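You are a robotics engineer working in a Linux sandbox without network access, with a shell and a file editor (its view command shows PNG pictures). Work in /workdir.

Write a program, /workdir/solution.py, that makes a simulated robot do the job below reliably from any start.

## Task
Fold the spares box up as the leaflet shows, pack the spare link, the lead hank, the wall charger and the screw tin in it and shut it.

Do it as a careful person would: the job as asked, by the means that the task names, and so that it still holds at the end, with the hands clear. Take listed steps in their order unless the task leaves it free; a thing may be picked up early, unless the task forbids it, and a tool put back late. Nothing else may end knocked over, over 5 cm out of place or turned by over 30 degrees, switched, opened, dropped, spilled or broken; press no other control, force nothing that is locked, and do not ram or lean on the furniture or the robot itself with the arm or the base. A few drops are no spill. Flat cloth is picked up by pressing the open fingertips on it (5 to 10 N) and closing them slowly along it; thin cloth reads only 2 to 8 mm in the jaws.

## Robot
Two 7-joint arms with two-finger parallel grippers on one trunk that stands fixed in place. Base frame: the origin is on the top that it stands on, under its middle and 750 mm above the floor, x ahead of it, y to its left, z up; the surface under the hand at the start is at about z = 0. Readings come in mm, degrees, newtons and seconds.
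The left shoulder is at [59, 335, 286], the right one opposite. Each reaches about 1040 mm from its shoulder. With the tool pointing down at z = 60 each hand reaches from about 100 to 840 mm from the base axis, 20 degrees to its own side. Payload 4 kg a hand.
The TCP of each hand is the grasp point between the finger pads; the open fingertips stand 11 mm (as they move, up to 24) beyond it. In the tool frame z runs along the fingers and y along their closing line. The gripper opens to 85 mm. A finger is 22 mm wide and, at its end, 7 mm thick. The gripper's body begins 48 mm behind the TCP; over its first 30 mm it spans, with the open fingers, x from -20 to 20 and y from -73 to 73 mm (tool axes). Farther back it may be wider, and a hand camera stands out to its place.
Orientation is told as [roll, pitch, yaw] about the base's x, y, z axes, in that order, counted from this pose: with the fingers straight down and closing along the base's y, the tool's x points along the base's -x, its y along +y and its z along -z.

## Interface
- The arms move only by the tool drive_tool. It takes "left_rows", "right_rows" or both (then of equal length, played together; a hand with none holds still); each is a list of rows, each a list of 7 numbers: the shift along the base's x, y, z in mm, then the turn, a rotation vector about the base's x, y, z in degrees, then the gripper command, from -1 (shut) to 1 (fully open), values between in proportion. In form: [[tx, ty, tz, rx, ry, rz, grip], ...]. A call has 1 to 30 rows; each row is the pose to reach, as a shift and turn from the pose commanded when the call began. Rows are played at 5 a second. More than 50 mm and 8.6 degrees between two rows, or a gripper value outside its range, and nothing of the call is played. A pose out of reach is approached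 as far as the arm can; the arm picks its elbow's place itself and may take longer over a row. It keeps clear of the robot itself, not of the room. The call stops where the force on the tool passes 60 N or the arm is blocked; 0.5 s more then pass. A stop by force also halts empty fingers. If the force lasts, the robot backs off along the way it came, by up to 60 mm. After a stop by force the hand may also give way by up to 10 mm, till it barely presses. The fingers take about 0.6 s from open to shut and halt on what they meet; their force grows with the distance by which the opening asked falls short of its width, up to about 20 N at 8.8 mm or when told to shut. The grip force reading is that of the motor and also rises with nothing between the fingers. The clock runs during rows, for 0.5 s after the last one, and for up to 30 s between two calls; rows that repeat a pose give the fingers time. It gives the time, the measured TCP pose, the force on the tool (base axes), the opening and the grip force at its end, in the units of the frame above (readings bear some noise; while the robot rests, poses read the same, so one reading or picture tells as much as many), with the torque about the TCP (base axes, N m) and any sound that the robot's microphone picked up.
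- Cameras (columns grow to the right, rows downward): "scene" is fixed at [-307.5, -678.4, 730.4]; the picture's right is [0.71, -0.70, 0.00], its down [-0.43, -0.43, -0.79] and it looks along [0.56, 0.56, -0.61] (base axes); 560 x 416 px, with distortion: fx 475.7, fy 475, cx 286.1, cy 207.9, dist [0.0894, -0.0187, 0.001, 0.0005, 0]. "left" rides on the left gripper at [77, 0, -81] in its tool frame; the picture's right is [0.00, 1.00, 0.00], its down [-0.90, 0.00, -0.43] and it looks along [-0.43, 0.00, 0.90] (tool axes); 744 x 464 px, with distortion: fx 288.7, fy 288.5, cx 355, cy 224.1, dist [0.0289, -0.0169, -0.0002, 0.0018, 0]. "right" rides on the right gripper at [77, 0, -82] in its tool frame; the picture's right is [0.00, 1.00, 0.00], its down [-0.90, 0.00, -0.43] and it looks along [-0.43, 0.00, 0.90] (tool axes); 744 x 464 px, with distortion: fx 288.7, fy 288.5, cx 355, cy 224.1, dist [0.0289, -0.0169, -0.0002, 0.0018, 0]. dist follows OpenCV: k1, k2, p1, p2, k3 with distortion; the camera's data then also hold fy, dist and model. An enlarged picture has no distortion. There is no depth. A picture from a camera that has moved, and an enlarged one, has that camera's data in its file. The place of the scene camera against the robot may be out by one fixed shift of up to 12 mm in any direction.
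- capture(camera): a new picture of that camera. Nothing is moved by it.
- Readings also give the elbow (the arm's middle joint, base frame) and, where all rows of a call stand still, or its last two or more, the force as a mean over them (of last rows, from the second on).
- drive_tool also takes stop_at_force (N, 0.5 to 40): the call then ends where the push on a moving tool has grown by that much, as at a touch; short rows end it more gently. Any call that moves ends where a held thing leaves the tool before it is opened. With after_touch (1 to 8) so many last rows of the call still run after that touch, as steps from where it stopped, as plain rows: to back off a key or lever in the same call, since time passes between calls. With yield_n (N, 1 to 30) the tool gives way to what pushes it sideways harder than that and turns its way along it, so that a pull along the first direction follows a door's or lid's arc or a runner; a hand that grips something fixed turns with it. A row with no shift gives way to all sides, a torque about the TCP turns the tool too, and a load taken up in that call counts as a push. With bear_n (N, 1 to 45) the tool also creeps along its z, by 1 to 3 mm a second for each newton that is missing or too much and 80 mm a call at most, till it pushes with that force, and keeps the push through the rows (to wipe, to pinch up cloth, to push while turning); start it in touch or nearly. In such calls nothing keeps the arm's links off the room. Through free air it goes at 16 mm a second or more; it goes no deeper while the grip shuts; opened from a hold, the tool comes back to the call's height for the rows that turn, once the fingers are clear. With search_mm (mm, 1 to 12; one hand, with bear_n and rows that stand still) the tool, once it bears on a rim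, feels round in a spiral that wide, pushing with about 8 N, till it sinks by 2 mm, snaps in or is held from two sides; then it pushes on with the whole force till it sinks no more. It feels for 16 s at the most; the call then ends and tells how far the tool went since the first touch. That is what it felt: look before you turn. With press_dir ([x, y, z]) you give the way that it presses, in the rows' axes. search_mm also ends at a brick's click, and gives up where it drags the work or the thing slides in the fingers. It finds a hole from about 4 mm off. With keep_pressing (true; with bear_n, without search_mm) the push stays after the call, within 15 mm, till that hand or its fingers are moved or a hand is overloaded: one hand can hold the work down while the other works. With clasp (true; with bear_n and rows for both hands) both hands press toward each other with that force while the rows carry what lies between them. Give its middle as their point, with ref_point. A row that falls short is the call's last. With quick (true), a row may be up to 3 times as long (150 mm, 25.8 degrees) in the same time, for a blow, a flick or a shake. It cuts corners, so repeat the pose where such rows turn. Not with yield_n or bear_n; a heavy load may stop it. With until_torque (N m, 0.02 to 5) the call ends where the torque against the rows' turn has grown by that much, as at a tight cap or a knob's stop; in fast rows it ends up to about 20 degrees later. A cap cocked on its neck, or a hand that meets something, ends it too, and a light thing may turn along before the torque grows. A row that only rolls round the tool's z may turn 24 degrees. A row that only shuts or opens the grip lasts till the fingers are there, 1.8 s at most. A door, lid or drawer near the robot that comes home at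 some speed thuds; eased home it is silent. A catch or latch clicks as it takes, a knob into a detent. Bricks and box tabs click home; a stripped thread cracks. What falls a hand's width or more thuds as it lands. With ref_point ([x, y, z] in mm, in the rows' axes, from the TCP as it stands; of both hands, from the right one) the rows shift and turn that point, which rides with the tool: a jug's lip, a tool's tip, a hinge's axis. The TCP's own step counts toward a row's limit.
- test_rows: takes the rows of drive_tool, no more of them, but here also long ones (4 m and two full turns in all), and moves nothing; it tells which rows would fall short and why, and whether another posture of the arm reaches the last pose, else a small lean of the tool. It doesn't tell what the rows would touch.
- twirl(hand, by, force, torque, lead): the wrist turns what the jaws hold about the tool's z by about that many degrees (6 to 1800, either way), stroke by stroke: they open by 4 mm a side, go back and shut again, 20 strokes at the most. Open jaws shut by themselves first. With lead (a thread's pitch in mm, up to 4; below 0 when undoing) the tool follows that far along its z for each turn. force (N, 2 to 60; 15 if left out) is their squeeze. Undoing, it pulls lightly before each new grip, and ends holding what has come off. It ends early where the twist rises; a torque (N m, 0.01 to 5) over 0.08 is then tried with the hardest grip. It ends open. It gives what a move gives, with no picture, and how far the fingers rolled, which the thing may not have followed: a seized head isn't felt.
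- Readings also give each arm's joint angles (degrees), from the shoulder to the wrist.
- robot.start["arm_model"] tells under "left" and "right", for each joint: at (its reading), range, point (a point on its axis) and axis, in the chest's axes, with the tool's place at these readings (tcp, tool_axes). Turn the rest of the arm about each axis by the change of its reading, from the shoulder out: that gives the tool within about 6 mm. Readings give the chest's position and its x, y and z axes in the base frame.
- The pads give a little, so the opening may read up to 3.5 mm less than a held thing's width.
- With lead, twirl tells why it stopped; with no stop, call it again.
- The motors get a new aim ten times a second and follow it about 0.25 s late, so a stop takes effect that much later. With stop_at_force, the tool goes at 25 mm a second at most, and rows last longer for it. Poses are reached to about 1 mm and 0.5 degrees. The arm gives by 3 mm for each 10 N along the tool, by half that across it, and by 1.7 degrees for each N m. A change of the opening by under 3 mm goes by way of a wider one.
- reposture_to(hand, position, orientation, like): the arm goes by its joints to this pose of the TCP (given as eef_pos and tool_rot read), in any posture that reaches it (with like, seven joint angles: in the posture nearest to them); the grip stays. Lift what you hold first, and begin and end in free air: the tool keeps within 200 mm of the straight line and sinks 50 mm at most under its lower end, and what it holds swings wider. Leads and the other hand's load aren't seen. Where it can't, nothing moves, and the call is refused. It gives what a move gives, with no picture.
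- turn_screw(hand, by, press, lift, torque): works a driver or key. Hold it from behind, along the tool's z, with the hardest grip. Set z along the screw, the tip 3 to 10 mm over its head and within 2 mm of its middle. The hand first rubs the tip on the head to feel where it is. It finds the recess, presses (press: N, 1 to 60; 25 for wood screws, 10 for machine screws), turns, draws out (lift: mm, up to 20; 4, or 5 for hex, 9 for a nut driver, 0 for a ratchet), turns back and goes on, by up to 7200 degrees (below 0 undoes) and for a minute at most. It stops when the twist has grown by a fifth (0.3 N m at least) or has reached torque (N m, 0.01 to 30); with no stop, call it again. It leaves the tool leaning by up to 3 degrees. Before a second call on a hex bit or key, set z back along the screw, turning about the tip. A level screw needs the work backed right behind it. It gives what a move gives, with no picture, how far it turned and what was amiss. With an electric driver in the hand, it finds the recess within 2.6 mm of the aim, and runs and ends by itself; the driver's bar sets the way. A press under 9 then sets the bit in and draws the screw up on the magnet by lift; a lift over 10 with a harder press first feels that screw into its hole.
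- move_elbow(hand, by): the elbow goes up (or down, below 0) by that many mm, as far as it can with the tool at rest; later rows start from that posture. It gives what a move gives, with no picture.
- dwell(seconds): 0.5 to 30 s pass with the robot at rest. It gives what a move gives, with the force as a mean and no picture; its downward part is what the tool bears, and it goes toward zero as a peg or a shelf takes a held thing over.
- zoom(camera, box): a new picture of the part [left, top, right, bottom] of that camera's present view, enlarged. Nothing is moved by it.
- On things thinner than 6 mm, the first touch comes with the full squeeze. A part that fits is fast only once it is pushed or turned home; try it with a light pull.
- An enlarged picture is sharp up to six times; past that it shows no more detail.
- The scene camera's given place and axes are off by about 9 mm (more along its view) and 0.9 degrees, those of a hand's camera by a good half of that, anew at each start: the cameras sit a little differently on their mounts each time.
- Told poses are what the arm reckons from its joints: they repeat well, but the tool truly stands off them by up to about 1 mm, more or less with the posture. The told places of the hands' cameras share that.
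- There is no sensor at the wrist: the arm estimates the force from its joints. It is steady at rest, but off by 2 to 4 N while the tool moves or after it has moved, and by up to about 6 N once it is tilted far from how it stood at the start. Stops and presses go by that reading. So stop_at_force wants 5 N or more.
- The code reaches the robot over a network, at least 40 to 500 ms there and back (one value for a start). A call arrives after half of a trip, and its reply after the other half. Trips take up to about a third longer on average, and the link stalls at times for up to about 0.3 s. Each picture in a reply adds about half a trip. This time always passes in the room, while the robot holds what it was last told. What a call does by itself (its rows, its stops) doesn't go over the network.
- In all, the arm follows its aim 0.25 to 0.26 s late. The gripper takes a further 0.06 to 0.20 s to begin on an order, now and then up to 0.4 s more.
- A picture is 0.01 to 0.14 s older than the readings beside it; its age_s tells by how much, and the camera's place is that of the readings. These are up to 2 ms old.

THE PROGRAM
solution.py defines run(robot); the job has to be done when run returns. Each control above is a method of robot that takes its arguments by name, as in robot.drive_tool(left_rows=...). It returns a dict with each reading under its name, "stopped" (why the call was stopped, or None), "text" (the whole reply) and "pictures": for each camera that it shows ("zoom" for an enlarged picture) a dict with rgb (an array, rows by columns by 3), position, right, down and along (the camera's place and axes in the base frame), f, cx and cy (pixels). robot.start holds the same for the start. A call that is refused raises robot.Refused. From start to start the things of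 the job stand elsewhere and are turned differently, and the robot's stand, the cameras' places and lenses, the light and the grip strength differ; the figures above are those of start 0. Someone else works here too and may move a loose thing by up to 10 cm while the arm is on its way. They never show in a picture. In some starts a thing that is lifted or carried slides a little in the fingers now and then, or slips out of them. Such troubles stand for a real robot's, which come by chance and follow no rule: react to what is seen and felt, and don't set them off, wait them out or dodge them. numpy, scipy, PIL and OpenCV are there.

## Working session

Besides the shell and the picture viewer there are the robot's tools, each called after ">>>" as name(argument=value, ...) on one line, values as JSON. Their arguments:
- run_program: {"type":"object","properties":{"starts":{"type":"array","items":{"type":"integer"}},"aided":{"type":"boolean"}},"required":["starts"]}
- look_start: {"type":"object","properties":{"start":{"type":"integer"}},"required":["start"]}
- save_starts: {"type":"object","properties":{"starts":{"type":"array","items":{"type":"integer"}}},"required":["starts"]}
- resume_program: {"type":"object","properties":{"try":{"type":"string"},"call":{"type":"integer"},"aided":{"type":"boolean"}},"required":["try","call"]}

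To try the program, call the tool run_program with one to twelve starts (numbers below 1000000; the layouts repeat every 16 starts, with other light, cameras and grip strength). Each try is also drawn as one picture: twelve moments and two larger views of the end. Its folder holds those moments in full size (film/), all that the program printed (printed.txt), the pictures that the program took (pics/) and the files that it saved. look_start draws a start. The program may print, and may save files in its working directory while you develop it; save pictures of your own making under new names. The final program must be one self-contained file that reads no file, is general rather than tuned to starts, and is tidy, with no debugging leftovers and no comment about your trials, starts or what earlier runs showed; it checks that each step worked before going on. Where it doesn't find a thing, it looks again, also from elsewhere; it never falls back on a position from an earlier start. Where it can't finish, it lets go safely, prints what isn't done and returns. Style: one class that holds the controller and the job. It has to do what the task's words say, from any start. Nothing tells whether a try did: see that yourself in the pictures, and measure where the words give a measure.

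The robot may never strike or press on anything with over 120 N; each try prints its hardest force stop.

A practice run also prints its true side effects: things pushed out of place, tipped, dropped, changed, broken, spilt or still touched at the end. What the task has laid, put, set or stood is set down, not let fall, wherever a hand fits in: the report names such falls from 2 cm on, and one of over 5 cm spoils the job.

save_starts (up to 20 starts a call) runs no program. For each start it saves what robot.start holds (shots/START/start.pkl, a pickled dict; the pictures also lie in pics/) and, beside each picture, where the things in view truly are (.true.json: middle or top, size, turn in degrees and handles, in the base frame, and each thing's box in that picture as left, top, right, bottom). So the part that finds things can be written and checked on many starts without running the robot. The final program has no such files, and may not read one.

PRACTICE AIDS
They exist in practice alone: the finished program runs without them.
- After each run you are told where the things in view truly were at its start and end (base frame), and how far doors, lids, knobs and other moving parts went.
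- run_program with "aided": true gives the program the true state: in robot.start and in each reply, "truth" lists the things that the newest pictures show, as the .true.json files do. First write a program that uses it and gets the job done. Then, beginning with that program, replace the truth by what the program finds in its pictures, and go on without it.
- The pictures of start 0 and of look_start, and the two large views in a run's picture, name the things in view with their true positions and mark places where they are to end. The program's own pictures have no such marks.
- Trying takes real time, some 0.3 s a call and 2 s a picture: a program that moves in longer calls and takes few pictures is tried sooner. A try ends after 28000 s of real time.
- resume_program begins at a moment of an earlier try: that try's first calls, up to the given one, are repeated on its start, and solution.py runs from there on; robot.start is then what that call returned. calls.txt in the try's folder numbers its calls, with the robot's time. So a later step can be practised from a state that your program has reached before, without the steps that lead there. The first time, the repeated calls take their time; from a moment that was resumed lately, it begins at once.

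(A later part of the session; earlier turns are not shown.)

```bash
cd /workdir; cat src/a_head.py src/b_model.py
```

```text
"""Fold the spares box from its flat blank, pack it and shut it.

Lengths are in mm, angles in degrees. The box frame has its origin under the middle of the
floor, u toward the lid and v to the left of that; a box pose is (x, y, direction of u).
A hand pose is (x, y, z, yaw, lean_x, lean_y, opening), where the lean tells how far the wrist
tilts toward x and y.
"""
import itertools
from collections import namedtuple

import cv2
import numpy as np
from scipy.optimize import least_squares
from scipy.spatial.transform import Rotation

HANDS = SIDES = ('left', 'right')
SIGN = {'left': 1, 'right': -1}
OTHER = {'left': 'right', 'right': 'left'}
TOOL_DOWN = np.diag([-1.0, 1.0, -1.0])
SHOULDER = np.array([60.0, 330.0, 286.0])   # the left one; the right arm mirrors the left in all
UPPER_ARM, FOREARM = 421.0, 314.5
WRIST_BACK = 309.5          # from the TCP to the middle of the wrist
JOINT_LIMITS = np.array([175, 126, 175, 180, 175, 117, 175])
REACH = (248, 715)          # how near to its shoulder and how far from it the wrist can be
YAW_RANGE = (12, 343)       # of the left hand, counted from the way that its arm points
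STIFFNESS = 3.0             # N for each mm that the hand is kept from going down
FINGER = 22                 # its width
TRAVEL_Z = 140
HOME = (210, 190, 330, 0, 12, 0, 0)     # where the left hand waits and looks at the box; the right one mirrors it
PARKS = (HOME, (300, 300, 350, 30, 0, 0, 0), (300, 400, 400, 55, 0, 0, 0))   # farther out of the other's way

# The blank: where its creases lie and how wide its panels are.
CARD = 3.0
END = 66.6                  # floor middle to the front and back creases
SIDE = 96.45                # floor middle to the side creases
EAR = 63.2                  # floor middle to the ear creases
WALL = 38.0
LID = 123.0
WING, WING_WIDTH = 92.0, 28.0
FLAP_WIDTH = 29.6
FRONT_WIDTH = 79.7          # front wall, wall top and inner wall together
RIM = 41.0                  # height of the finished walls

# The things to pack, in their order: size, and pose in the box.
THINGS = {
    'spare link': ((109, 19, 16), (35, -25, 90)),
    'lead hank': ((92, 33, 22), (1.5, 53, 0)),
    'wall charger': ((44, 34, 22), (-13, -52, 90)),
    'screw tin': ((35, 35, 18), (-13, 2, 90)),
}
CARRY_Z = 48                # the underside of a carried thing just clears the walls

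# A piece of two-handed work, in the box frame: ways to do it (each a cost and a list of strokes),
# poses in which the other hand may hold the box down, balls that the moving card sweeps through,
# and poses in which the other hand may press the tabs home after the strokes.
Work = namedtuple('Work', 'ways holds swept presses', defaults=((), None))


class Trouble(Exception):
    """A step could not be done as meant."""


class Slipped(Trouble):
    """What the hand carried has left it."""


def sin(a):
    return np.sin(np.radians(a))


def cos(a):
    return np.cos(np.radians(a))


def wrap(a, period=360):
    return (a + period / 2) % period - period / 2


def turn(vector):
    """Matrix of a rotation vector, or matrices of many."""
    return Rotation.from_rotvec(np.radians(vector)).as_matrix()


def spin(points, a):
    """Plane points turned about the origin."""
    return np.asarray(points, float) @ np.array([[cos(a), sin(a)], [-sin(a), cos(a)]])


def to_base(points, frame):
    """Points (plane or spatial) of a frame (x, y, angle) in the base frame."""
    points = np.array(points, float)
    points[..., :2] = spin(points[..., :2], frame[2]) + frame[:2]
    return points


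def from_base(points, frame):
    return spin(np.asarray(points, float)[..., :2] - frame[:2], -frame[2])


def tool_axes(poses):
    poses = np.asarray(poses, float)
    zero = np.zeros(poses.shape[:-1])
    lean = turn(np.stack([-poses[..., 5], poses[..., 4], zero], -1))
    return lean @ turn(np.stack([zero, zero, poses[..., 3]], -1)) @ TOOL_DOWN


def tip_length(opening):
    """How far the fingertips stand beyond the TCP."""
    return np.sqrt(57.5 ** 2 - (opening / 2 - 5.6) ** 2) - 33.1


def tip_pose(tip, yaw, lean=(0, 0), opening=0, pad=(0, 0)):
    """The pose with the middle of the fingertips at tip, or the pad that lies toward pad."""
    pose = np.array([0, 0, 0, yaw, *lean, opening], float)
    axes = tool_axes(pose)
    offset = np.sign(axes[:2, 1] @ pad) * opening / 2
    pose[:3] = np.asarray(tip) - axes @ [0, offset, tip_length(opening)]
    return pose


def holds_at(spots, yaws=range(0, 360, 45), leans=(0, -8, 8, -16, 16)):
    """Poses with the shut fingertips on any of the spots."""
    return np.array([tip_pose(spot, yaw, lean) for spot in spots for yaw in yaws
                     for lean in itertools.product(leans, (0, -8, 8, -16, 16))])


def placed(hand, poses, frame):
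    """Poses of a frame in the base frame, their yaw wound into the hand's range."""
    poses = to_base(poses, frame)
    poses[..., 4:6] = spin(poses[..., 4:6], frame[2])
    middle = SIGN[hand] * (np.mean(YAW_RANGE) - 55)
    poses[..., 3] = middle + wrap(poses[..., 3] + frame[2] - middle)
    return poses


def changed(pose, **values):
    pose = np.array(pose, float)
    for name, value in values.items():
        pose[('x', 'y', 'z', 'yaw', 'lean_x', 'lean_y', 'opening').index(name)] = value
    return pose


def in_steps(start, poses, step=35.0):
    """Rows along the poses, none too long or too sharply turned."""
    rows = []
    for pose in np.asarray(poses, float):
        change = pose - start
        count = int(max(np.linalg.norm(change[:3]) / step, np.linalg.norm(change[3:6]) / 7.5) - 1e-6) + 1
        rows += [np.append(start[:6] + change[:6] * k / count, pose[6]) for k in range(1, count + 1)]
        start = pose
    return np.array(rows)


def hand_balls(poses, axes=None):
    """Balls (x, y, z, radius) that enclose the hand, its camera and the wrist at each pose."""
    poses = np.atleast_2d(np.asarray(poses, float))
    axes = tool_axes(poses) if axes is None else axes
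    opening = poses[:, 6]
    share, tip = opening / 85, tip_length(opening)
    balls = [(0, 0, -105, 40), (0, 0, -145, 46), (0, 0, -190, 47), (0, 0, -235, 47), (0, 0, -280, 48),
             (0, 0, -320, 52), (-40, 0, -85, 22), (-40, 0, -108, 22), (80, 0, -93, 24), (52, 0, -108, 12)]
    for side in (1, -1):
        balls += [(0, side * (opening / 2 + 4), tip - 11, 11), (0, side * (opening / 2 + 4), tip - 30, 12),
                  (0, side * 15, -65, 25), (55, side * 25, -160, 28),
                  (0, side * (20 + 42 * share), -22 - 18 * share, 15),
                  (0, side * (36 + 26 * share), -42 - 19 * share, 15),
                  (0, side * (52 + 10 * share), -62 - 20 * share, 15)]
    balls = np.stack([np.stack(np.broadcast_arrays(*ball, opening)[:4], -1) for ball in balls], 1)
    balls[..., :3] = poses[:, None, :3] + np.einsum('nij,nkj->nki', axes, balls[..., :3])
    return balls


def gaps(balls, others):
    """For each set of balls, its least distance from any of the others."""
    others = others.reshape(-1, 4)
    flat = balls.reshape(-1, 4)
    square = (flat[:, :3] ** 2).sum(1)[:, None] + (others[:, :3] ** 2).sum(1) - 2 * flat[:, :3] @ others[:, :3].T
    apart = (np.sqrt(np.maximum(square, 0)) - others[:, 3]).min(1) - flat[:, 3]
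    return apart.reshape(balls.shape[:-1]).min(-1)


def wrists(poses):
    return poses[..., :3] - WRIST_BACK * tool_axes(poses)[..., 2]


def arm_line(hand, poses):
    """From the shoulder to the wrist, for the right arm mirrored."""
    return wrists(poses) * [1, SIGN[hand], 1] - SHOULDER


def posture(hand, pose):
    """Joint angles for a pose that keep the elbow up, a little outward, and no joint near its end."""
    line = arm_line(hand, pose)
    span = np.linalg.norm(line)
    bend = np.degrees(np.arccos(np.clip((span ** 2 - UPPER_ARM ** 2 - FOREARM ** 2) / (2 * UPPER_ARM * FOREARM), -1, 1)))
    slope = np.degrees(np.arccos(line[2] / span) - np.arctan2(FOREARM * sin(bend), UPPER_ARM + FOREARM * cos(bend)))
    heading = np.degrees(np.arctan2(line[1], line[0]))
    tool = tool_axes(pose * [1, 1, 1, SIGN[hand], 1, SIGN[hand], 1]) @ turn([0, 0, 180])
    options = []
    for swivel in np.array([4, 10, 16, 22, 30, 40]) * np.clip(slope / 25 - 0.3, 0, 1):
        upper = turn(-swivel * line / span) @ turn([0, 0, heading]) @ turn([0, slope, 0])
        shoulder = Rotation.from_matrix(upper).as_euler('ZYZ', degrees=True) * [-1, 1, 1] if swivel else (-heading, slope, 0)
        wrist = Rotation.from_matrix((upper @ turn([0, bend, 0])).T @ tool).as_euler('ZYZ', degrees=True)
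        for wrist in (wrist, wrap(wrist * [1, -1, 1] + [180, 0, 180])):
            joints = np.array([*shoulder, bend, *wrist])
            margin = min((JOINT_LIMITS - np.abs(joints)).min(), 30)
            options.append((margin - 0.5 * abs(swivel - 16) - 0.15 * abs(joints[4]), joints))
    return max(options, key=lambda option: option[0])[1]


def swing_balls(hand, start, goal, joints):
    """Balls that enclose hand and forearm while the joints go from one pose's angles to another's."""
    joints = np.linspace(*joints, 24)
    mirror = np.array([1, SIGN[hand], 1])
    upper = Rotation.from_euler('ZYZ', joints[:, :3] * [-1, 1, 1], degrees=True)
    fore = upper * Rotation.from_euler('Y', joints[:, 3:4], degrees=True)
    axes = (fore * Rotation.from_euler('ZYZ', joints[:, 4:] + [0, 0, 180], degrees=True)).as_matrix() * np.outer(mirror, mirror)
    elbow = (SHOULDER + upper.apply([0, 0, UPPER_ARM])) * mirror
    wrist = elbow + fore.apply([0, 0, FOREARM]) * mirror
    poses = np.linspace(start, goal, len(joints))
    tcp = wrist + WRIST_BACK * axes[:, :, 2]
    error = np.linspace(start[:3] - tcp[0], goal[:3] - tcp[-1], len(joints))     # the links are a little offset
    poses[:, :3] = tcp + error
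    forearm = np.linspace(elbow, wrist + error, 7, axis=1)
    return np.concatenate([hand_balls(poses, axes), np.insert(forearm, 3, 46, axis=2)], axis=1)


def from_pole(hand, pose):
    """How far the upper arm and the forearm stay from the stand's pole."""
    heading, slope = posture(hand, pose)[:2]
    shoulder = SHOULDER * [1, SIGN[hand], 1]
    elbow = shoulder + UPPER_ARM * np.array([sin(slope) * cos(heading), -SIGN[hand] * sin(slope) * sin(heading), cos(slope)])
    return from_stand(np.vstack([np.linspace(shoulder, elbow, 12)[6:], np.linspace(elbow, wrists(pose), 12)])).min() - 46


def from_stand(points):
    """How far points lie from the robot's stand: its foot, bracket and leaning pole, and the arms' bases."""
    x, y, z = np.moveaxis(points[..., :3], -1, 0)
    return np.min([np.hypot(np.maximum(np.hypot(x, y) - 40, 0), np.maximum(z - 90, 0)),
                   np.linalg.norm(np.maximum([np.abs(x + 10) - 78, np.abs(y) - 18, np.abs(z - 96) - 6], 0), axis=0),
                   np.hypot(x + np.maximum(z - 105, 0) / 6, y) - 20,
                   np.hypot(np.hypot(x - SHOULDER[0], np.abs(y) - SHOULDER[1]), np.maximum(z - 300, 0)) - 52], axis=0)


def outside(points, frame, size):
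    """How far plane points lie outside a rectangle about a frame's origin (below 0 inside)."""
    over = np.abs(from_base(points, frame)) - np.asarray(size[:2]) / 2
    return np.linalg.norm(np.maximum(over, 0), axis=-1) + np.minimum(over.max(-1), 0)


def along_outline(corners, step):
    """Points along a closed outline."""
    corners = np.asarray(corners, float)
    return np.vstack([np.linspace(a, b, int(np.linalg.norm(b - a) / step) + 1, endpoint=False)
                      for a, b in zip(corners, np.roll(corners, -1, 0))])


def mirrored(half):
    return [*half, *[(u, -v) for u, v in half[::-1]]]


def thing_balls(name, pose, bottom=0):
    length, width, height = THINGS[name][0]
    along = np.linspace(-1, 1, 2 + length // 25) * (length - width) / 2
    return np.array([(*to_base([u, 0], pose), bottom + height / 2, width / 2 + 2) for u in along])


# Each crease: the crease that carries it, a point on it and the way from it to its panel, and
# that panel's outline; all as on the flat blank. The floor is carried by nothing.
FLOOR = mirrored([(-END, 97), (END, 97)])
CREASES = {
    'front wall': (None, (-END, 0), (-1, 0), mirrored([(-104.5, 97.3), (-END, 97.3)])),
    'wall top': ('front wall', (-104.5, 0), (-1, 0), mirrored([(-111.1, 92.7), (-104.5, 92.7)])),
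    'inner wall': ('wall top', (-111.1, 0), (-1, 0), mirrored([(-146.3, 90), (-111.1, 92.7)])),
    'back wall': (None, (END, 0), (1, 0), mirrored([(END, 97.3), (104.5, 97.3)])),
    'lid': ('back wall', (104.5, 0), (1, 0), mirrored([(104.5, WING), (227.5, WING)])),
    'lid flap': ('lid', (227.5, 0), (1, 0), mirrored([(227.5, 87), (257.1, 80)])),
}
for _name, _side in (('left', 1), ('right', -1)):
    for _part, _parent, _point, _out, _outline in (
            ('side', None, (0, SIDE), (0, 1), [(-EAR, SIDE), (-EAR, 134.7), (EAR, 134.7), (EAR, SIDE)]),
            ('front ear', _name + ' side', (-EAR, 0), (-1, 0), [(-EAR, 99), (-112, 99), (-112, 122), (-92.5, 132.5), (-EAR, 132.5)]),
            ('back ear', _name + ' side', (EAR, 0), (1, 0), [(EAR, 100), (EAR, 133), (89.5, 133), (109, 123.5), (109, 100)]),
            ('lid wing', 'lid', (0, WING), (0, 1), [(111, WING), (144, 120), (209, 120), (220, WING)])):
        CREASES[f'{_name} {_part}'] = (_parent, *[np.multiply(p, (1, _side)) for p in (_point, _out, _outline)])

LEAFLET = (193.0, 420.0, 268.0)     # it stands like a tent: width, length of its ridge, height


def ear_name(side, end):
    return f"{'left' if side > 0 else 'right'} {'back' if end > 0 else 'front'} ear"


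def from_leaflet(points, leaflet):
    """How far points lie from the standing leaflet."""
    width, length, height = LEAFLET
    across, along = np.moveaxis(np.abs(from_base(points, leaflet)), -1, 0)
    slope = ((across - width / 2) * height + points[..., 2] * width / 2) / np.hypot(height, width / 2)
    over = np.stack([np.maximum(slope, points[..., 2] - height), along - length / 2], -1)
    return np.linalg.norm(np.maximum(over, 0), axis=-1) + np.minimum(over.max(-1), 0)


def panels(angles, depth=CARD / 2):
    """The panels' outlines in the box frame with the creases at these angles, at a depth in the card."""
    frames = {None: (np.eye(3), np.zeros(3))}
    outlines = [np.column_stack([FLOOR, [depth] * len(FLOOR)])]
    for name, (parent, point, out, outline) in CREASES.items():
        axes, origin = frames[parent]
        point = np.array([*point, CARD / 2])
        bend = turn(np.multiply((out[1], -out[0], 0), angles[name]))
        frames[name] = axes, origin = axes @ bend, origin + axes @ (point - bend @ point)
        outlines.append(np.column_stack([outline, [depth] * len(outline)]) @ axes.T + origin)
    return outlines
```

```bash
cd /workdir; cat src/c_ctl.py
```

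```text
class BoxJob:
    """The controller of both arms and the job that it does."""

    wing_most, flap_most = 140, 150

    def __init__(self, robot):
        self.robot = robot
        self.state = robot.start
        self.aim = {}                   # the pose last commanded to each hand
        for hand in HANDS:
            self.aim[hand] = np.array([0, 0, 0, 0, 0, 0, min(self.state[hand + '_gripper_width'], 85.0)])
            self.aim[hand] = self.measured(hand)
        self.heard = ''
        self.box = None                 # pose of the box
        self.angles = dict.fromkeys(CREASES, 0.0)
        self.things = {}                # pose of each thing that lies on the table
        self.leaflet = None
        self.wall_x = self.edge_x = np.inf
        self.unsure = set()             # creases that were worked on since they were last seen
        self.packed = []
        self.load = None                # the hand that carries something
        self.shunned = []               # grips that have not worked
        self.berth = 4                  # kept from the stand; it grows when the robot holds a move back

    # ------------------------------------------------------------------ moving the arms

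    def measured(self, hand):
        axes = Rotation.from_euler('xyz', self.state[hand + '_tool_rot'], degrees=True).as_matrix()
        up = axes[:, 2]
        lean = np.degrees(np.arccos(np.clip(up[2], -1, 1))) * up[:2] / max(np.linalg.norm(up[:2]), 1e-9)
        level = turn([lean[1], -lean[0], 0]) @ axes
        last = self.aim[hand]
        yaw = last[3] + wrap(np.degrees(np.arctan2(level[1, 0], level[0, 0])) - last[3])
        return np.array([*self.state[hand + '_eef_pos'], yaw, *lean, last[6]])

    def rows(self, hand, poses):
        start = self.aim[hand]
        turns = Rotation.from_matrix(tool_axes(poses) @ tool_axes(start).T).as_rotvec(degrees=True)
        return np.column_stack([poses[:, :3] - start[:3], turns, poses[:, 6] / 42.5 - 1]).tolist()

    def go(self, hand, poses, step=35.0, carrying=False, **options):
        """Lead a hand along the poses. True if a touch that was asked for has ended the move."""
        path = in_steps(self.aim[hand], poses, step)
        other, kept = OTHER[hand], self.aim[OTHER[hand]]
        while len(path):
            part = path[:20]
            rows = {hand + '_rows': self.rows(hand, part)}
            if self.aim[other] is not kept:
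                rows[other + '_rows'] = self.rows(other, np.tile(kept, (len(part), 1)))
            self.state = self.robot.drive_tool(**rows, **options)
            text, stopped = self.state['text'], self.state['stopped']
            self.heard += ' '.join(line for line in text.splitlines() if line.startswith('heard'))
            if not stopped and 'short by' not in text:
                self.aim[hand], self.aim[other], path = part[-1], kept, path[20:]
                continue
            self.aim[hand] = self.measured(hand)
            if not stopped:
                self.berth += 3 * ("robot's body" in text)
                raise Trouble(f'the {hand} arm cannot reach its pose')
            self.aim[other] = self.measured(other)
            if 'held thing left' in stopped:
                if carrying:
                    raise Slipped(f'the {hand} hand has lost what it held')
                row = int(stopped.split('row ')[1].split()[0])
                self.aim[hand][6] = part[row - 1, 6]
                path = in_steps(self.aim[hand], path[row - 1:], step)
            elif 'stop_at_force' in options:
                return True
            else:
                raise Trouble(stopped)
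        return False

    def free_room(self, balls):
        """For each set of balls, its least distance from the robot's stand, the wall or the leaflet."""
        room = np.minimum(from_stand(balls) - self.berth, self.wall_x - balls[..., 0])
        if self.leaflet is not None:
            room = np.minimum(room, from_leaflet(balls, self.leaflet))
        return (room - balls[..., 3]).min(-1)

    def room(self, hand, poses, balls=None):
        """For each pose, the least room round the hand or before the end of the arm's range."""
        poses = np.atleast_2d(poses)
        line = arm_line(hand, poses)
        yaw = SIGN[hand] * poses[:, 3] - np.degrees(np.arctan2(line[:, 1], line[:, 0]))
        span = np.linalg.norm(line, axis=1)
        more_yaw = np.interp(span, (300, 380), (28, 0))     # a folded arm gains it by swinging its elbow
        return np.min([self.free_room(hand_balls(poses) if balls is None else balls),
                       span - REACH[0], REACH[1] - span, yaw - YAW_RANGE[0], YAW_RANGE[1] + more_yaw - yaw], axis=0)

    def arm_balls(self, hand):
        """Balls that enclose a whole arm as it stands."""
        joints = [SHOULDER * [1, SIGN[hand], 1], np.array(self.state[hand + '_elbow']), wrists(self.aim[hand])]
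        links = np.vstack([np.linspace(a, b, 9) for a, b in zip(joints, joints[1:])])
        return np.vstack([hand_balls(self.aim[hand])[0], np.column_stack([links, np.full(len(links), 50)])])

    def card_balls(self, above):
        """Balls along the edges of the card, as far as it stands above a height, in the box frame."""
        points = np.vstack([along_outline(panel, 12) for panel in panels(self.angles)])
        points = np.vstack([points[points[:, 2] > above], [0, 0, -1000]])
        return np.column_stack([points, np.full(len(points), 6)])

    def box_balls(self, above):
        return to_base(self.card_balls(above), self.box)

    def clearance(self, hand, poses, others):
        """The least room along a route, some more balls counted."""
        path = in_steps(poses[0], poses, 25)
        balls = hand_balls(path)
        return min(self.room(hand, path, balls).min(), gaps(balls, np.vstack(others)).min())

    @staticmethod
    def home(hand, place=HOME):
        return np.array(place, float) * [1, SIGN[hand], 1, SIGN[hand], 1, SIGN[hand], 1]

    def routes(self, hand, start, goal):
        """Routes by the joints between two poses in free air, those with room first."""
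        others = np.vstack([self.arm_balls(OTHER[hand]), *([] if self.box is None else [self.box_balls(5)])])

        def least_room(balls):
            return min(self.free_room(balls).min(), gaps(balls, others).min())

        enough = min(least_room(hand_balls([start, goal])), 16) - 3
        stops = [None, *itertools.product((250, 170, 330), SIGN[hand] * np.array([110, 200, 20, -80]))]
        tight = []
        for stop, rise, sink in itertools.product(stops, (0, 240, 340), (0, 240, 340)):
            up, over = changed(start, z=max(rise, start[2])), changed(goal, z=max(sink, goal[2]))
            poses = [start, up, *([changed(pose, x=stop[0], y=stop[1]) for pose in (up, over)] if stop else []), over, goal]
            poses = [start] + [pose for last, pose in zip(poses, poses[1:]) if np.abs(pose - last)[:6].max() > 1]
            joints = [self.state[hand + '_joint angles']] + [posture(hand, pose) for pose in poses[1:]]
            room = min((least_room(swing_balls(hand, *poses[k:k + 2], joints[k:k + 2])) for k in range(len(poses) - 1)), default=enough)
            if room >= enough:
                yield poses[1:]
            elif room > min(enough, 0) - 5:
                tight.append((room, poses[1:]))
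        yield from (poses for _, poses in sorted(tight, key=lambda route: -route[0]))

    def travel(self, hand, goal):
        """Go straight up, across by the joints, so that the elbow keeps its place, and straight down."""
        if np.abs(self.aim[hand] - goal).max() < 2:
            return
        if self.aim[hand][2] < TRAVEL_Z - 1:
            up = changed(self.aim[hand], z=TRAVEL_Z)
            self.go(hand, [up, changed(up, opening=goal[6])], 45)
        over = changed(goal, z=max(goal[2], TRAVEL_Z))
        for _ in range(4):
            for route in itertools.islice(self.routes(hand, self.aim[hand], over), 6):
                if not route or self.swing(hand, route[0]):
                    break
            else:
                raise Trouble(f'the {hand} hand has no free way')
            if all(self.swing(hand, pose) for pose in route[1:]):
                return np.abs(self.aim[hand] - goal).max() > 0.1 and self.go(hand, [over, goal], 45)
        raise Trouble(f'the {hand} hand has no free way')

    def swing(self, hand, pose):
        """Go to a pose by the joints. False if the robot will not."""
        orientation = Rotation.from_matrix(tool_axes(pose) @ TOOL_DOWN).as_euler('xyz', degrees=True)
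        try:
            self.state = self.robot.reposture_to(hand=hand, position=pose[:3].tolist(), orientation=orientation.tolist(),
                                                 like=posture(hand, pose).tolist())
        except self.robot.Refused:
            return False
        self.aim[hand] = changed(pose, opening=self.aim[hand][6])
        if self.state['stopped']:
            self.aim = {each: self.measured(each) for each in HANDS}
            raise Trouble(self.state['stopped'])
        return True

    def go_home(self, *hands):
        """Take the hands to their waiting places; one that is hemmed in by the other goes second."""
        first, *others = hands or sorted(HANDS, key=lambda hand: self.aim[hand][2])
        try:
            self.travel(first, self.home(first))
        except Trouble:
            self.travel(OTHER[first], self.home(OTHER[first], PARKS[-1]))
            others = first, OTHER[first]
        for hand in others:
            self.travel(hand, self.home(hand))

    def make_way(self, hand, path):
        """Take the other hand out of the way of this one's path."""
        balls = hand_balls([*path, *[changed(pose, z=TRAVEL_Z) for pose in path]])
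        places = [self.home(OTHER[hand], place) for place in PARKS]
        self.travel(OTHER[hand], max(places, key=lambda place: min(gaps(hand_balls(place), balls).min(), 40)))

    # ------------------------------------------------------------------ working on the box

    def footprint(self):
        """Points round the card as it now stands, in the box frame."""
        corners = np.vstack([panel[:, :2] for panel in panels(self.angles)])
        return along_outline(cv2.convexHull(corners.astype(np.float32))[:, 0], 12)

    def box_room(self, footprint, box):
        points = to_base(footprint, box)
        room = self.wall_x - points[:, 0].max()
        if self.leaflet is not None:
            room = min(room, outside(points, self.leaflet, LEAFLET).min())
        return room

    def choices(self, work):
        """Each way to do the work with all its poses, and the holds that stay out of its way."""
        hold_balls = hand_balls(work.holds)
        card = self.card_balls(work.holds[:, 2].min() - 17)
        clear = gaps(hold_balls, np.vstack([card, *work.swept])) > -1
        holds, hold_balls = work.holds[clear], hold_balls[clear]
        choices = []
        for cost, strokes in work.ways:
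            poses = np.vstack(strokes)
            poses = np.vstack([poses, *[changed(poses[k], z=max(z, poses[k, 2])) for k in (0, -1) for z in (90, 170)]])
            poses = poses[np.unique(np.round(poses / 9), axis=0, return_index=True)[1]]
            apart = gaps(hold_balls, hand_balls(poses))
            push = strokes[0][-1][:2] - strokes[0][0][:2]
            lever = np.abs((holds[:, :2] - strokes[0][0][:2]) @ spin(push, 90)) / (np.linalg.norm(push) + 0.1)
            costs = cost + 0.4 * np.hypot(holds[:, 4], holds[:, 5]) + 0.15 * lever
            keep = apart > 5
            presses = work.presses
            if presses is not None:
                presses = presses[gaps(hand_balls(presses), hand_balls(strokes[-1])) > 5]
            if keep.any() and (presses is None or len(presses)):
                choices.append((costs[keep], strokes, poses, holds[keep], hold_balls[keep], apart[keep], presses))
        return choices

    def cast(self, choices, box, margin):
        """The best (hand, strokes, hold, press) with the box at this pose, or None."""
        best, top = None, -np.inf
        for costs, strokes, poses, holds, hold_balls, apart, presses in choices:
            for hand in HANDS:
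                path = placed(hand, poses, box)
                room, press = self.room(hand, path).min(), None
                if presses is not None and room >= margin:
                    pressing = placed(OTHER[hand], presses, box)
                    rooms = np.minimum(self.room(OTHER[hand], pressing), SIGN[hand] * (path[0, 1] - pressing[:, 1]) - 60)
                    pick = np.argmax(np.minimum(rooms, 14) - 0.3 * np.abs(presses[:, 5]) - 3 * np.abs(sin(presses[:, 3])) - 0.01 * np.abs(pressing[:, 3]))
                    room, press = min(room, rooms[pick]), presses[pick]
                if room < margin:
                    continue
                held = placed(OTHER[hand], holds, box)
                own_side = (SIGN[hand] * wrists(path)[:, 1]).min() - SIGN[hand] * wrists(held)[:, 1] - 40
                rooms = np.min([self.room(OTHER[hand], held, to_base(hold_balls, box)), apart + 3, own_side], axis=0)
                scores = np.minimum(np.minimum(rooms, room), 14) - costs + 0.15 * min(SIGN[hand] * path[0, 1], 0)
                scores -= 0.01 * (np.abs(held[:, 3]) + abs(path[0, 3]))
                scores[rooms < margin] = -np.inf
                if scores.max() > top:
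                    best, top = (hand, strokes, holds[scores.argmax()], press), scores.max()
        return best

    def stage_for(self, choices, wanted):
        """The box pose nearest to the wanted one at which the work can be done."""
        footprint = self.footprint()
        shifts = np.array(list(itertools.product(range(-100, 101, 10), range(-80, 91, 10), (0, -8, 8))), float)
        for shift in shifts[np.argsort(np.linalg.norm(shifts * [1, 1, 3], axis=1), kind='stable')]:
            box = wanted + shift
            if self.box_room(footprint, box) >= 8 and self.cast(choices, box, 6):
                return box
        raise Trouble('there is no room to work on the box')

    def set_up(self, work, wanted):
        """Bring the box to where the work can be done and clear the table round it."""
        choices = self.choices(work)
        for _ in range(4):
            cast = abs(wrap(self.box[2] - wanted[2])) < 90 and self.cast(choices, self.box, 1)
            if not cast:
                self.move_box(self.stage_for(choices, wanted))
            elif not self.clear_table([self.box], hand_balls(placed(cast[0], np.vstack(cast[1]), self.box))):
                return cast
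            self.see_box()
        raise Trouble('the box does not come to rest where it can be worked on')

    def perform(self, work, wanted):
        """One hand holds the box down while the other makes the strokes."""
        hand, strokes, hold, press = self.set_up(work, wanted)
        holder = OTHER[hand]
        hold = placed(holder, hold, self.box)
        self.travel(holder, changed(hold, z=hold[2] + 100))
        self.check_box(holder)
        self.press(holder, hold, 34)
        self.travel(hand, placed(hand, strokes[0][0], self.box))
        box, anchor = self.box, self.measured(holder)[:2]
        for stroke in strokes:
            self.go(hand, placed(hand, stroke, self.box))
            self.box = box + np.append(self.measured(holder)[:2] - anchor, 0)     # it slides with the holder
        if press is not None:
            self.press_tabs(hand, press)
        self.go_home(hand, holder)

    def press(self, hand, pose, force):
        """Come down on what lies under the fingertips at this pose and bear on it."""
        self.go(hand, [changed(pose, z=pose[2] + dz) for dz in (20, 10, 3, -2, -7)])
        self.bear(hand, force)

    def bear(self, hand, force):
        """Make a hand that presses down press with this force."""
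        missing = force - self.state[hand + '_wrist_force'][2]
        self.go(hand, [changed(self.aim[hand], z=self.aim[hand][2] - np.clip(missing / STIFFNESS, -3, 9))])

    def move_box(self, goal, sides=SIDES):
        """Pinch a raised side, which squares it, and slide the box; to turn it round, lift it over the things."""
        swing = wrap(goal[2] - self.box[2])
        raised = [SIGN[name] for name in sides if self.angles[name + ' side'] > 55]
        if not raised:
            return self.drag_box(goal)
        lift = 36 if abs(swing) > 90 else 0
        height = 27 if self.packed else 12
        best, top = None, -np.inf
        for swing in ([swing, swing - 360 * np.sign(swing)] if lift else [swing]):
            boxes = self.box_path(goal, swing)
            for hand, side, u, yaw, lean in itertools.product(HANDS, raised, (35, 0, -30), (0, 180), (0, 10, -10)):
                grip = tip_pose([u, side * SIDE, height], yaw, (lean, 0))
                path = np.array([placed(hand, grip, box) for box in boxes])
                path[:, 3] = path[0, 3] + boxes[:, 2] - boxes[0, 2]
                room = self.room(hand, [changed(pose, opening=36) for pose in path]).min()
                score = min(room, 20) - 0.4 * abs(lean) - 0.05 * abs(u - 35)
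                if room > 0 and score > top:
                    best, top = (hand, grip, side, boxes, path), score
        if best is None:
            raise Trouble('no hand can move the box')
        hand, grip, side, boxes, path = best
        if self.clear_table(boxes[-1:] if lift else boxes):
            return
        lean_out = 12 * cos(self.angles['left side' if side > 0 else 'right side'])

        def astride(pose, box, opening):
            shift = spin([0, side * (opening / 12 + lean_out / 2)], box[2])
            return changed(pose, x=pose[0] + shift[0], y=pose[1] + shift[1], opening=opening)

        self.make_way(hand, path)
        self.travel(hand, changed(astride(path[0], boxes[0], 36), z=path[0, 2] + 100))
        self.check_box(hand)
        self.go(hand, [astride(path[0], boxes[0], 36)])
        self.go(hand, [astride(path[0], boxes[0], 18), path[0], path[0], path[0]])
        width = self.state[hand + '_gripper_width']
        if not 0.5 < width < 7:
            self.go(hand, [changed(path[0], opening=36)])
            self.go_home(hand)
            raise Trouble('the hand has missed the side of the box')
        path[:, 2] += lift
        end = changed(path[-1], z=path[-1, 2] - lift)
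        self.go(hand, [*path, end], 15, carrying=True)
        self.box = np.array(goal, float)
        self.go(hand, [astride(end, goal, 18), astride(end, goal, 36), astride(end, goal, 36)])
        self.go_home(hand)

    def box_path(self, goal, swing):
        """Box poses on the way to the goal. A long swing is made first, away from the post."""
        end = self.box[2] + swing
        keys = [self.box, *([(*self.box[:2], end)] if abs(swing) > 90 else []), (*goal[:2], end)]
        return np.vstack([np.linspace(a, b, int(np.abs(np.subtract(b, a)).max() / 6) + 2) for a, b in zip(keys, keys[1:])])

    def drag_box(self, goal):
        """Press both fingertips on the flat blank and slide it."""
        goal = np.array([*goal[:2], self.box[2] + np.clip(wrap(goal[2] - self.box[2]), -10, 10)])
        boxes = self.box_path(goal, goal[2] - self.box[2])
        if self.clear_table(boxes):
            return
        options = [(hand, np.array([placed(hand, tip_pose([u, 0, CARD - 4], yaw, opening=60), box) for box in boxes]))
                   for hand in HANDS for u in (45, 0) for yaw in (0, 180)]
        hand, path = max(options, key=lambda option: min(self.room(*option).min(), 20))
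        self.make_way(hand, path)
        self.travel(hand, changed(path[0], z=path[0, 2] + 100))
        self.check_box(hand)
        self.go(hand, [*[changed(path[0], z=path[0, 2] + dz) for dz in (20, 10, 4)], *path])
        self.box = goal
        self.go_home(hand)
```

```bash
cd /workdir; cat src/d_ops.py src/e_things.py
```

```text
    # ------------------------------------------------------------------ the strokes of each fold

    @staticmethod
    def across(crease, out, camera):
        """A maker of poses whose outer pad (or inner one) is x outside a crease and z above the table."""
        out = np.array(out, float)
        yaw = np.degrees(np.arctan2(out[1], out[0])) + 90 * camera

        def at(x, z, opening=60, lean=4.8, pad=1):
            return tip_pose([*(crease + x * out), z], yaw, lean * out, opening, pad * out)
        return at

    @staticmethod
    def prise(at, width, bite):
        """Strokes that press a pad on a panel's edge and take it up by friction, half way."""
        return [[at(width + 6, z) for z in (9, 3, -0.8, -0.8)] + [at(width + x, -0.8 + min(x, 0) / 15) for x in np.linspace(3, -bite, 7)],
                [at((width - bite) * cos(a), (width - 3) * sin(a) - 0.8 - bite / 15) for a in (4, 10, 17, 24, 31, 38, 45)]]

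    def panel_work(self, creases, out, width, r, most, bite, spots):
        """Prise a panel up, get under it and bend it far over, so that it springs back to upright."""
        ways = []
        for (rank, crease), camera in itertools.product(enumerate(creases), (1, -1)):
            at = self.across(crease, out, camera)

            def over(a):
                push = np.interp(a, (most - 25, most), (0, 7))
                return at(r * cos(a) + 1.5 * sin(a), 1.5 + r * sin(a) - 1.5 * cos(a) - push, 46)

            ways.append((rank, [
                *self.prise(at, width, bite),
                [at(0.8 * width, 0.45 * width), at(width + 4, 8), at(width + 5, 3, 46), at(width + 5, 2, 46)],
                [at(width * cos(a) - 2, max(2, width * sin(a) - 11), 46) for a in range(20, 81, 10)] + [at(1.5, r - 2, 46)],
                [*map(over, np.linspace(100, most - 28, 4)), *[over(most - a) for a in (20, 13, 6, 0, 0, 0)]],
                [*map(over, np.linspace(most - 15, 90, 5)), at(12, r, 46), at(14, r + 22, 46)]]))
        return Work(ways, holds_at(spots), [])

    def side_work(self, side, attempt=0):
        return self.panel_work([(u, side * SIDE) for u in (45, 20, -20, -45)], (0, side), WALL, 33, 168, 14 + 3 * attempt,
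                               [(u, -side * 50, CARD) for u in (-20, 0, 20)])

    def wing_work(self, side, attempt):
        return self.panel_work([(u, side * WING) for u in (176, 160)], (0, side), WING_WIDTH, 21, self.wing_most, 15 + 3 * attempt,
                               [(u, -side * 50, CARD) for u in (165, 185)])

    def flap_work(self, attempt):
        return self.panel_work([(END + WALL + LID, v) for v in (30, -30, 50, -50)], (1, 0), FLAP_WIDTH, 22.5, self.flap_most, 24 + 2 * attempt,
                               [(160, v, CARD) for v in (-50, -25, 0, 25, 50)])

    def ear_work(self, side, end):
        """Sweep an ear round, right up to the side, so that it springs back to square.

        The pad starts low and rises as it goes: else the side tips in and the ear digs into the card."""
        most = 160 if end > 0 else 152
        start = self.angles[ear_name(side, end)] - 16
        keys = np.array([(-62, 25, 41, 8), (-30, 28, 22, 8), (0, 40, 1, 9), (30, 39, -15, 14), (60, 28, -27, 20), (90, 13, -32, 24)])
        ways = []
        for tilt, yaw in itertools.product(((0, 3), (0, -3), (0, -8), (9, -6), (-9, -6), (14, -9), (-14, -9)), (0, 180)):
            def at(along, out, z, opening):
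                return tip_pose([end * (EAR + along), side * (99 + out), z], yaw, (tilt[0], side * tilt[1]), opening, (0, side))

            def pad(a):
                return at(*[np.interp(a, keys[:, 0], keys[:, k]) for k in (1, 2, 3)], 36)

            def shut(a):
                return at(35 * cos(a), 1 - 35 * sin(a), 24, 0)

            ways.append((0.4 * abs(tilt[0]) - 0.5 * tilt[1], [
                [*map(pad, np.linspace(start, 90, 11)), *map(shut, (68, 68, *np.linspace(80, most, 6)))],
                [*map(shut, range(most, 34, -20))]]))
        return Work(ways, holds_at([(u, -side * v, CARD) for u in (0, 25, -25) for v in (45, 62)]), [])

    def front_work(self, strokes, places):
        ways = [(0, strokes(self.across((-END, side * v), (-1, 0), camera)))
                for v, side, camera in itertools.product(places, (1, -1), (1, -1))]
        return Work(ways, holds_at([(u, v, CARD) for u in (0, 18) for v in (0, -25, 25, -55, 55)]), [])

    def curl_work(self, attempt):
        """Fold the inner wall flat onto the front wall, so that it springs back to a right angle.

        Pushing along the inner wall as it rises makes its own crease give way, not the wall top's."""
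        def strokes(at):
            return [self.prise(at, FRONT_WIDTH, 16)[0],
                    [at(x, z, 60, lean) for x, z, lean in ((63.5, 1, 4.5), (63, 3.5, 3), (62.5, 6.5, 0))],
                    [at(x, z, 60, lean) for x, z, lean in ((61.5, 9, -3), (60, 12, -6))],
                    [at(x, z, 60, lean) for x, z, lean in ((58, 15, -9), (55.5, 18, -12))],
                    [at(x, z, 60, lean) for x, z, lean in ((53, 21, -14), (50, 23.5, -14))],
                    [at(x, z, 60, lean) for x, z, lean in ((46, 26, -14), (42, 27, -14))],
                    [at(x, z, 60, lean) for x, z, lean in ((58, 24, -7), (74, 16, 0), (82, 10, 0))],
                    [at(*p, 60, 0) for p in ((72, 10), (66, 13), (61, 18), (56, 24), (51, 27))],
                    [at(*p, 60, 0) for p in ((46, 28), (40, 27), (34, 25))],
                    [at(*p, 60, 0) for p in ((29, 22), (25, 18), (22, 13))],
                    [at(*p, 60, 0) for p in ((20, 9), (19, 6))],
                    [at(*p, 60, 0) for p in ((21, 15), (28, 30), (42, 34), (56, 34))]]
        return self.front_work(strokes, (32, 22, 10))

    def roll_work(self, attempt):
        """Raise the front wall, roll the inner wall over the ears and pinch the two together."""
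        width = WALL + 6 * cos(self.angles['wall top'])

        def strokes(at):
            return [[at(width + 10, 20, 68), at(width + 10, 5, 68), *self.prise(at, width, 11)[0][3:]],
                    self.prise(at, width, 11)[1],
                    [at(x, z, 60, lean) for x, z, lean in ((20, 28, 7), (15, 31, 9), (11, 34, 12), (8, 37, 15), (5, 39, 18),
                                                           (3, 41, 20), (1, 42, 22), (-1, 42.5, 23))],
                    [at(-1, 42.5, opening, 23) for opening in (55, 50, 45, 40, 36, 32, 29, 29, 29)],
                    [at(*p) for p in ((0, 40, 29, 21), (1, 37, 29, 18), (2, 34, 29, 14), (2, 32, 29, 9))],
                    [at(*p) for p in ((2, 30, 29, 4), (2, 27, 29, 0), (2, 24, 29, 0), (2, 21, 29, 0))],
                    [at(*p, 0) for p in ((2, 18, 26), (2, 15, 23), (2, 13, 19), (2, 12, 16))],
                    [at(2, 12, 12, 0), at(1, 12, 8, 0)],
                    [at(-4.5, 12, 0, 0)] * 3]
        presses = [tip_pose([-END, side * v, RIM], yaw, (0, side * lean))
                   for side, v, yaw, lean in itertools.product((1, -1), (50, 70, 80), range(0, 360, 90), (0, 7, 14, -7))]
        return self.front_work(strokes, (45, 34, 56))._replace(presses=np.array(presses))

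    def press_tabs(self, hand, press):
        """While one hand pinches the front wall, the other presses on its top till the tabs click."""
        for _ in range(3):
            if self.state[hand + '_gripper_width'] > 13:
                self.go(hand, [self.aim[hand]] * 6)
        if not 4 < self.state[hand + '_gripper_width'] < 22:
            raise Trouble('the inner wall has not rolled over')
        presser = OTHER[hand]
        u, v = from_base(self.measured(hand), self.box)
        press = placed(presser, changed(press, x=u + 2), self.box)
        self.travel(presser, changed(press, z=press[2] + 12))
        self.heard = ''
        self.go(presser, [changed(press, z=press[2] + dz) for dz in (4, 0, -4, -8)])
        pinch = self.aim[hand]
        for force in (42, 48, 51, 51, 51):
            if self.heard.count('click') < 2:
                self.bear(presser, force)
                self.go(hand, [changed(pinch, opening=self.state[hand + '_gripper_width'] + 3)] * 2)
                self.go(hand, [pinch, pinch, changed(pinch, z=pinch[2] - 4)])
        if self.heard.count('click') < 2:
            raise Trouble('the tabs have not clicked')
        top = placed(hand, tip_pose([u, v, RIM], pinch[3] - self.box[2]), self.box)
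        self.go(hand, [changed(pinch, opening=24)] * 2 + [changed(top, z=top[2] + 10, opening=w) for w in (24, 0, 0)])
        self.go(hand, [changed(top, z=top[2] + dz) for dz in (3, -2, -6, -9, -9, 0, 10)])

    @staticmethod
    def on_lid(slope, wall, along=LID, inward=-CARD / 2):
        """A point of the lid, as its distance beyond the back crease and its height."""
        return spin((WALL, 0), wall) + spin((along, inward), slope) + (0, CARD / 2)

    def lift_work(self, attempt):
        """Pinch the flap and swing the lid up, so that the back wall's crease is the first to give way."""
        start, bent = self.angles['back wall'], self.angles['lid']
        ways = []
        for v, camera in itertools.product((30, -30, 55, -55), (1, -1)):
            at = self.across((END, v), (1, 0), camera)

            def held(wall, opening=0, above=0):
                return at(*self.on_lid(wall + bent, wall, LID + 1, 11 + above), opening, max(-wall - bent, -36), 0)

            ways.append((0, [[held(start, 30, 30), held(start, 30), held(start, 14), *[held(start)] * 3],
                             [held(wall) for wall in np.linspace(start, 68 + 8 * attempt, 16)],
                             [held(wall) for wall in range(62, 25, -6)],
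                             [held(26, 20), held(26, 36), held(26, 36, 30)]]))
        return Work(ways, holds_at([(-END + 2, v, RIM) for v in (80, -80, 55, -55)]))

    def shut_work(self, attempt):
        """Push the lid up and over, hold it back so that the flap goes in, and press it home."""
        bent = self.angles['lid']
        start = self.angles['back wall'] + bent

        def wall(slope):
            return min(slope - bent, np.interp(slope, (135, 158, 167, 178), (90, 81, 81, 90)))

        ways = []
        for v, yaw in itertools.product((55, -55, 35, -35), (0, 180)):
            def at(slope, behind=0, push=0):
                if slope < 90:
                    x, z = self.on_lid(slope, wall(slope)) - (0, np.interp(slope, (30, 90), (50, 36)))
                else:
                    x, z = self.on_lid(slope, wall(slope), np.interp(slope, (90, 135), (87, 93)))
                return tip_pose([END + x + FINGER / 2 + behind, v, max(z, 4) - push], yaw)

            ways.append((0, [[at(start, 16), *map(at, np.arange(start, 146, 5))],
                             [*map(at, (150, 154, 158))],
                             [*map(at, (161, 163, 165))],
                             [*map(at, (167, 169, 171))],
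                             [*map(at, (174, 177, 180))],
                             [at(180, 0, push) for push in (2, 5, 7, 7)],
                             [at(180, 0, push) for push in (3, 0, -3, -6, -12, -25)]]))
        swept = [(END + x, v, z, 0) for slope in range(90, 150, 8) for width in (0, 26) for v in np.linspace(-85, 85, 18)
                 for x, z in [self.on_lid(slope, 90, *spin((width, 0), self.angles['lid flap']) + (LID, 0))]]
        return Work(ways, holds_at([(-END - 1.5, v, RIM) for v in (76, -76, 60, -60)], (0, 180), (0, -6)), [swept])

    # ------------------------------------------------------------------ carrying the things

    def plan_carry(self, name, goals):
        """The best (hand, poses, width) to take a thing to one of the goals (x, y, angle, z), or None."""
        length, width, height = THINGS[name][0]
        start = self.things[name]
        others = [thing_balls(other, pose) for other, pose in self.things.items() if other != name]
        near, tall = [*others, self.box_balls(0)], self.box_balls(CARRY_Z - 2)
        if length == width:
            grips = [(0, a, width) for a in range(0, 360, 30)]
        else:
            grips = [(u, a, width) for a in (0, 180) for u in ((0, 14, -14) if length > 80 else (0,))]
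        leans = [*[(a, 0) for a in (0, 10, -10, 20, -20, 26, -26, 32, -32)], 
                 *itertools.product((0,), (7, -7, 14, -14, 21, -21)), *itertools.product((12, -12, 24, -24), (12, -12, 21, -21))]
        options = []
        for hand, (u, a, span), lean in itertools.product(HANDS, grips, leans):
            grip = tip_pose([u, 0, height / 4 + 0.4 * abs(lean[1]) + 0.1 * abs(lean[0])], a, spin(lean, a), span)
            take = placed(hand, grip, start)
            room = self.clearance(hand, [changed(take, opening=span + 16, z=z) for z in (take[2], 140)], near)
            cost = 0.3 * abs(lean[0]) + 0.7 * abs(lean[1]) + 0.3 * abs(u) + 0.01 * np.linalg.norm(self.home(hand)[:2] - take[:2])
            cost += 12 * sum(hand == other and np.abs(take - pose).max() < 13 for other, pose in self.shunned)
            if room > -4:
                options.append((min(room, 12) - cost, cost, room, hand, grip, take, span, a))
        best, top = None, -np.inf
        for bound, cost, room, hand, grip, take, span, a in sorted(options, key=lambda option: -option[0]):
            if bound <= top:
                break
            room = min(room, *[from_pole(hand, changed(take, z=z)) - 12 for z in (take[2], TRAVEL_Z)])
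            for goal, flip in itertools.product(goals if room > -4 else (), (0, 180)):
                if bound <= top:
                    break
                end = np.array([*goal[:2], goal[2] + flip - (a if length == width else 0)])
                put = placed(hand, grip, end) + [0, 0, goal[3] - 1, 0, 0, 0, 0]
                up, over = (changed(pose, z=take[2] + CARRY_Z) for pose in (take, put))
                beside = to_base([from_base(put, self.box)[0], np.sign(from_base(take, self.box)[1]) * 165], self.box)
                ways = [[up, over]] + [[up, changed(pose, x=beside[0], y=beside[1]), over] for pose in (over, up)]
                for way in ways:
                    path = in_steps(up, way, 25)
                    for pose in path:       # the lean turns with the hand, so that the thing stays level
                        pose[4:6] = spin(take[4:6], pose[3] - take[3])
                    load = np.vstack([thing_balls(name, (*pose[:2], start[2] + pose[3] - take[3]), CARRY_Z) for pose in path])
                    least = min(room, self.clearance(hand, [*path, put], [tall]), gaps(load, tall),
                                self.clearance(hand, [changed(put, opening=span + 10)], others) + 6,
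                                self.free_room(load))
                    score = min(least, 12) - cost - 0.01 * abs(put[3] - take[3]) - 0.5 * (len(way) - 2)
                    if least > -4 and score > top:
                        best, top = (hand, np.array([take, *path, put]), span), score
        return best

    def carry(self, name, goals):
        """Take a thing and set it down at one of the goals, or else where it can be taken anew."""
        for _ in range(4):
            plan = self.plan_carry(name, goals) or self.plan_carry(name, self.free_spots(name, [self.box]))
            if plan is None:
                raise Trouble(f'no hand can carry the {name}')
            hand, path, span = plan
            self.shunned.append((hand, path[0].copy()))
            self.make_way(hand, path)
            self.travel(hand, changed(path[0], z=120, opening=span + 16))
            before = self.things[name]
            self.see_thing(name, hand)
            if np.linalg.norm(self.things[name][:2] - before[:2]) < 2 and abs(wrap(self.things[name][2] - before[2], 180)) < 4:
                break
            self.shunned.pop()
        else:
            raise Trouble(f'the {name} does not stay where it was seen')
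        take = changed(path[0], opening=span + 16)
        self.go(hand, [changed(take, z=take[2] + 26)])
        if self.go(hand, [take], stop_at_force=15):
            raise Trouble(f'a finger has met something beside the {name}')
        path[:, 6] = 0
        self.go(hand, [path[0]] * 4)
        held = self.state[hand + '_gripper_width']
        if not 0.6 * span < held < span + 6:
            self.go(hand, [take] * 3)
            raise Trouble(f'the hand has missed the {name}')
        self.load = hand
        self.go(hand, path[1:-1], 25, carrying=True)
        if abs(self.state[hand + '_gripper_width'] - held) > 6:
            raise Slipped(f'the {name} has slipped')
        self.go(hand, [changed(path[-1], z=path[-1, 2] + 24)], carrying=True)
        self.set_down(hand, path[-1, 2])
        self.things[name] = np.array([*path[-1, :2], self.things[name][2] + path[-1, 3] - path[0, 3]])
        self.go_home(hand)

    def set_down(self, hand, z):
        """Lower what the hand holds until it stands, then let go of it."""
        self.go(hand, [changed(self.aim[hand], z=z)], carrying=True, stop_at_force=10)
        self.load = None
        self.go(hand, [changed(self.aim[hand], opening=min(self.state[hand + '_gripper_width'] + 11, 85))] * 3)

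    def free_spots(self, name, boxes):
        """Places on the table for a thing, nearest first, that leave room for the box at these poses."""
        card = np.vstack([to_base(self.footprint(), box) for box in (*boxes, self.box)])
        taken = np.vstack([np.column_stack([card, np.full((len(card), 2), (10, 0))]),
                           *[thing_balls(*item) for item in self.things.items()]])
        spots = []
        for spot in itertools.product(range(150, int(min(self.edge_x, self.wall_x)) - 70, 25), range(-300, 301, 15), (0, 90), [0]):
            body = thing_balls(name, spot)
            if gaps(body, taken) > 35 and np.abs(body[:, 1] - boxes[-1][1]).min() > 200 and self.box_room(body[:, :2], np.zeros(3)) > 60:
                spots.append(spot)
        return sorted(spots, key=lambda spot: np.linalg.norm(self.things[name][:2] - spot[:2]))[:16]

    def clear_table(self, boxes, balls=None):
        """Lay aside what is in the way of the box at these poses, or of the fingers. True if there was any."""
        card = np.vstack([to_base(self.footprint(), box) for box in boxes])
        zone = np.column_stack([card, np.full((len(card), 2), (10, 0))])
        for name, pose in self.things.items():
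            body = thing_balls(name, pose)
            if name not in self.packed and (gaps(body, zone) < 3 or (balls is not None and gaps(body, balls) < 0)):
                self.carry(name, self.free_spots(name, boxes))
                return True
        return False
```

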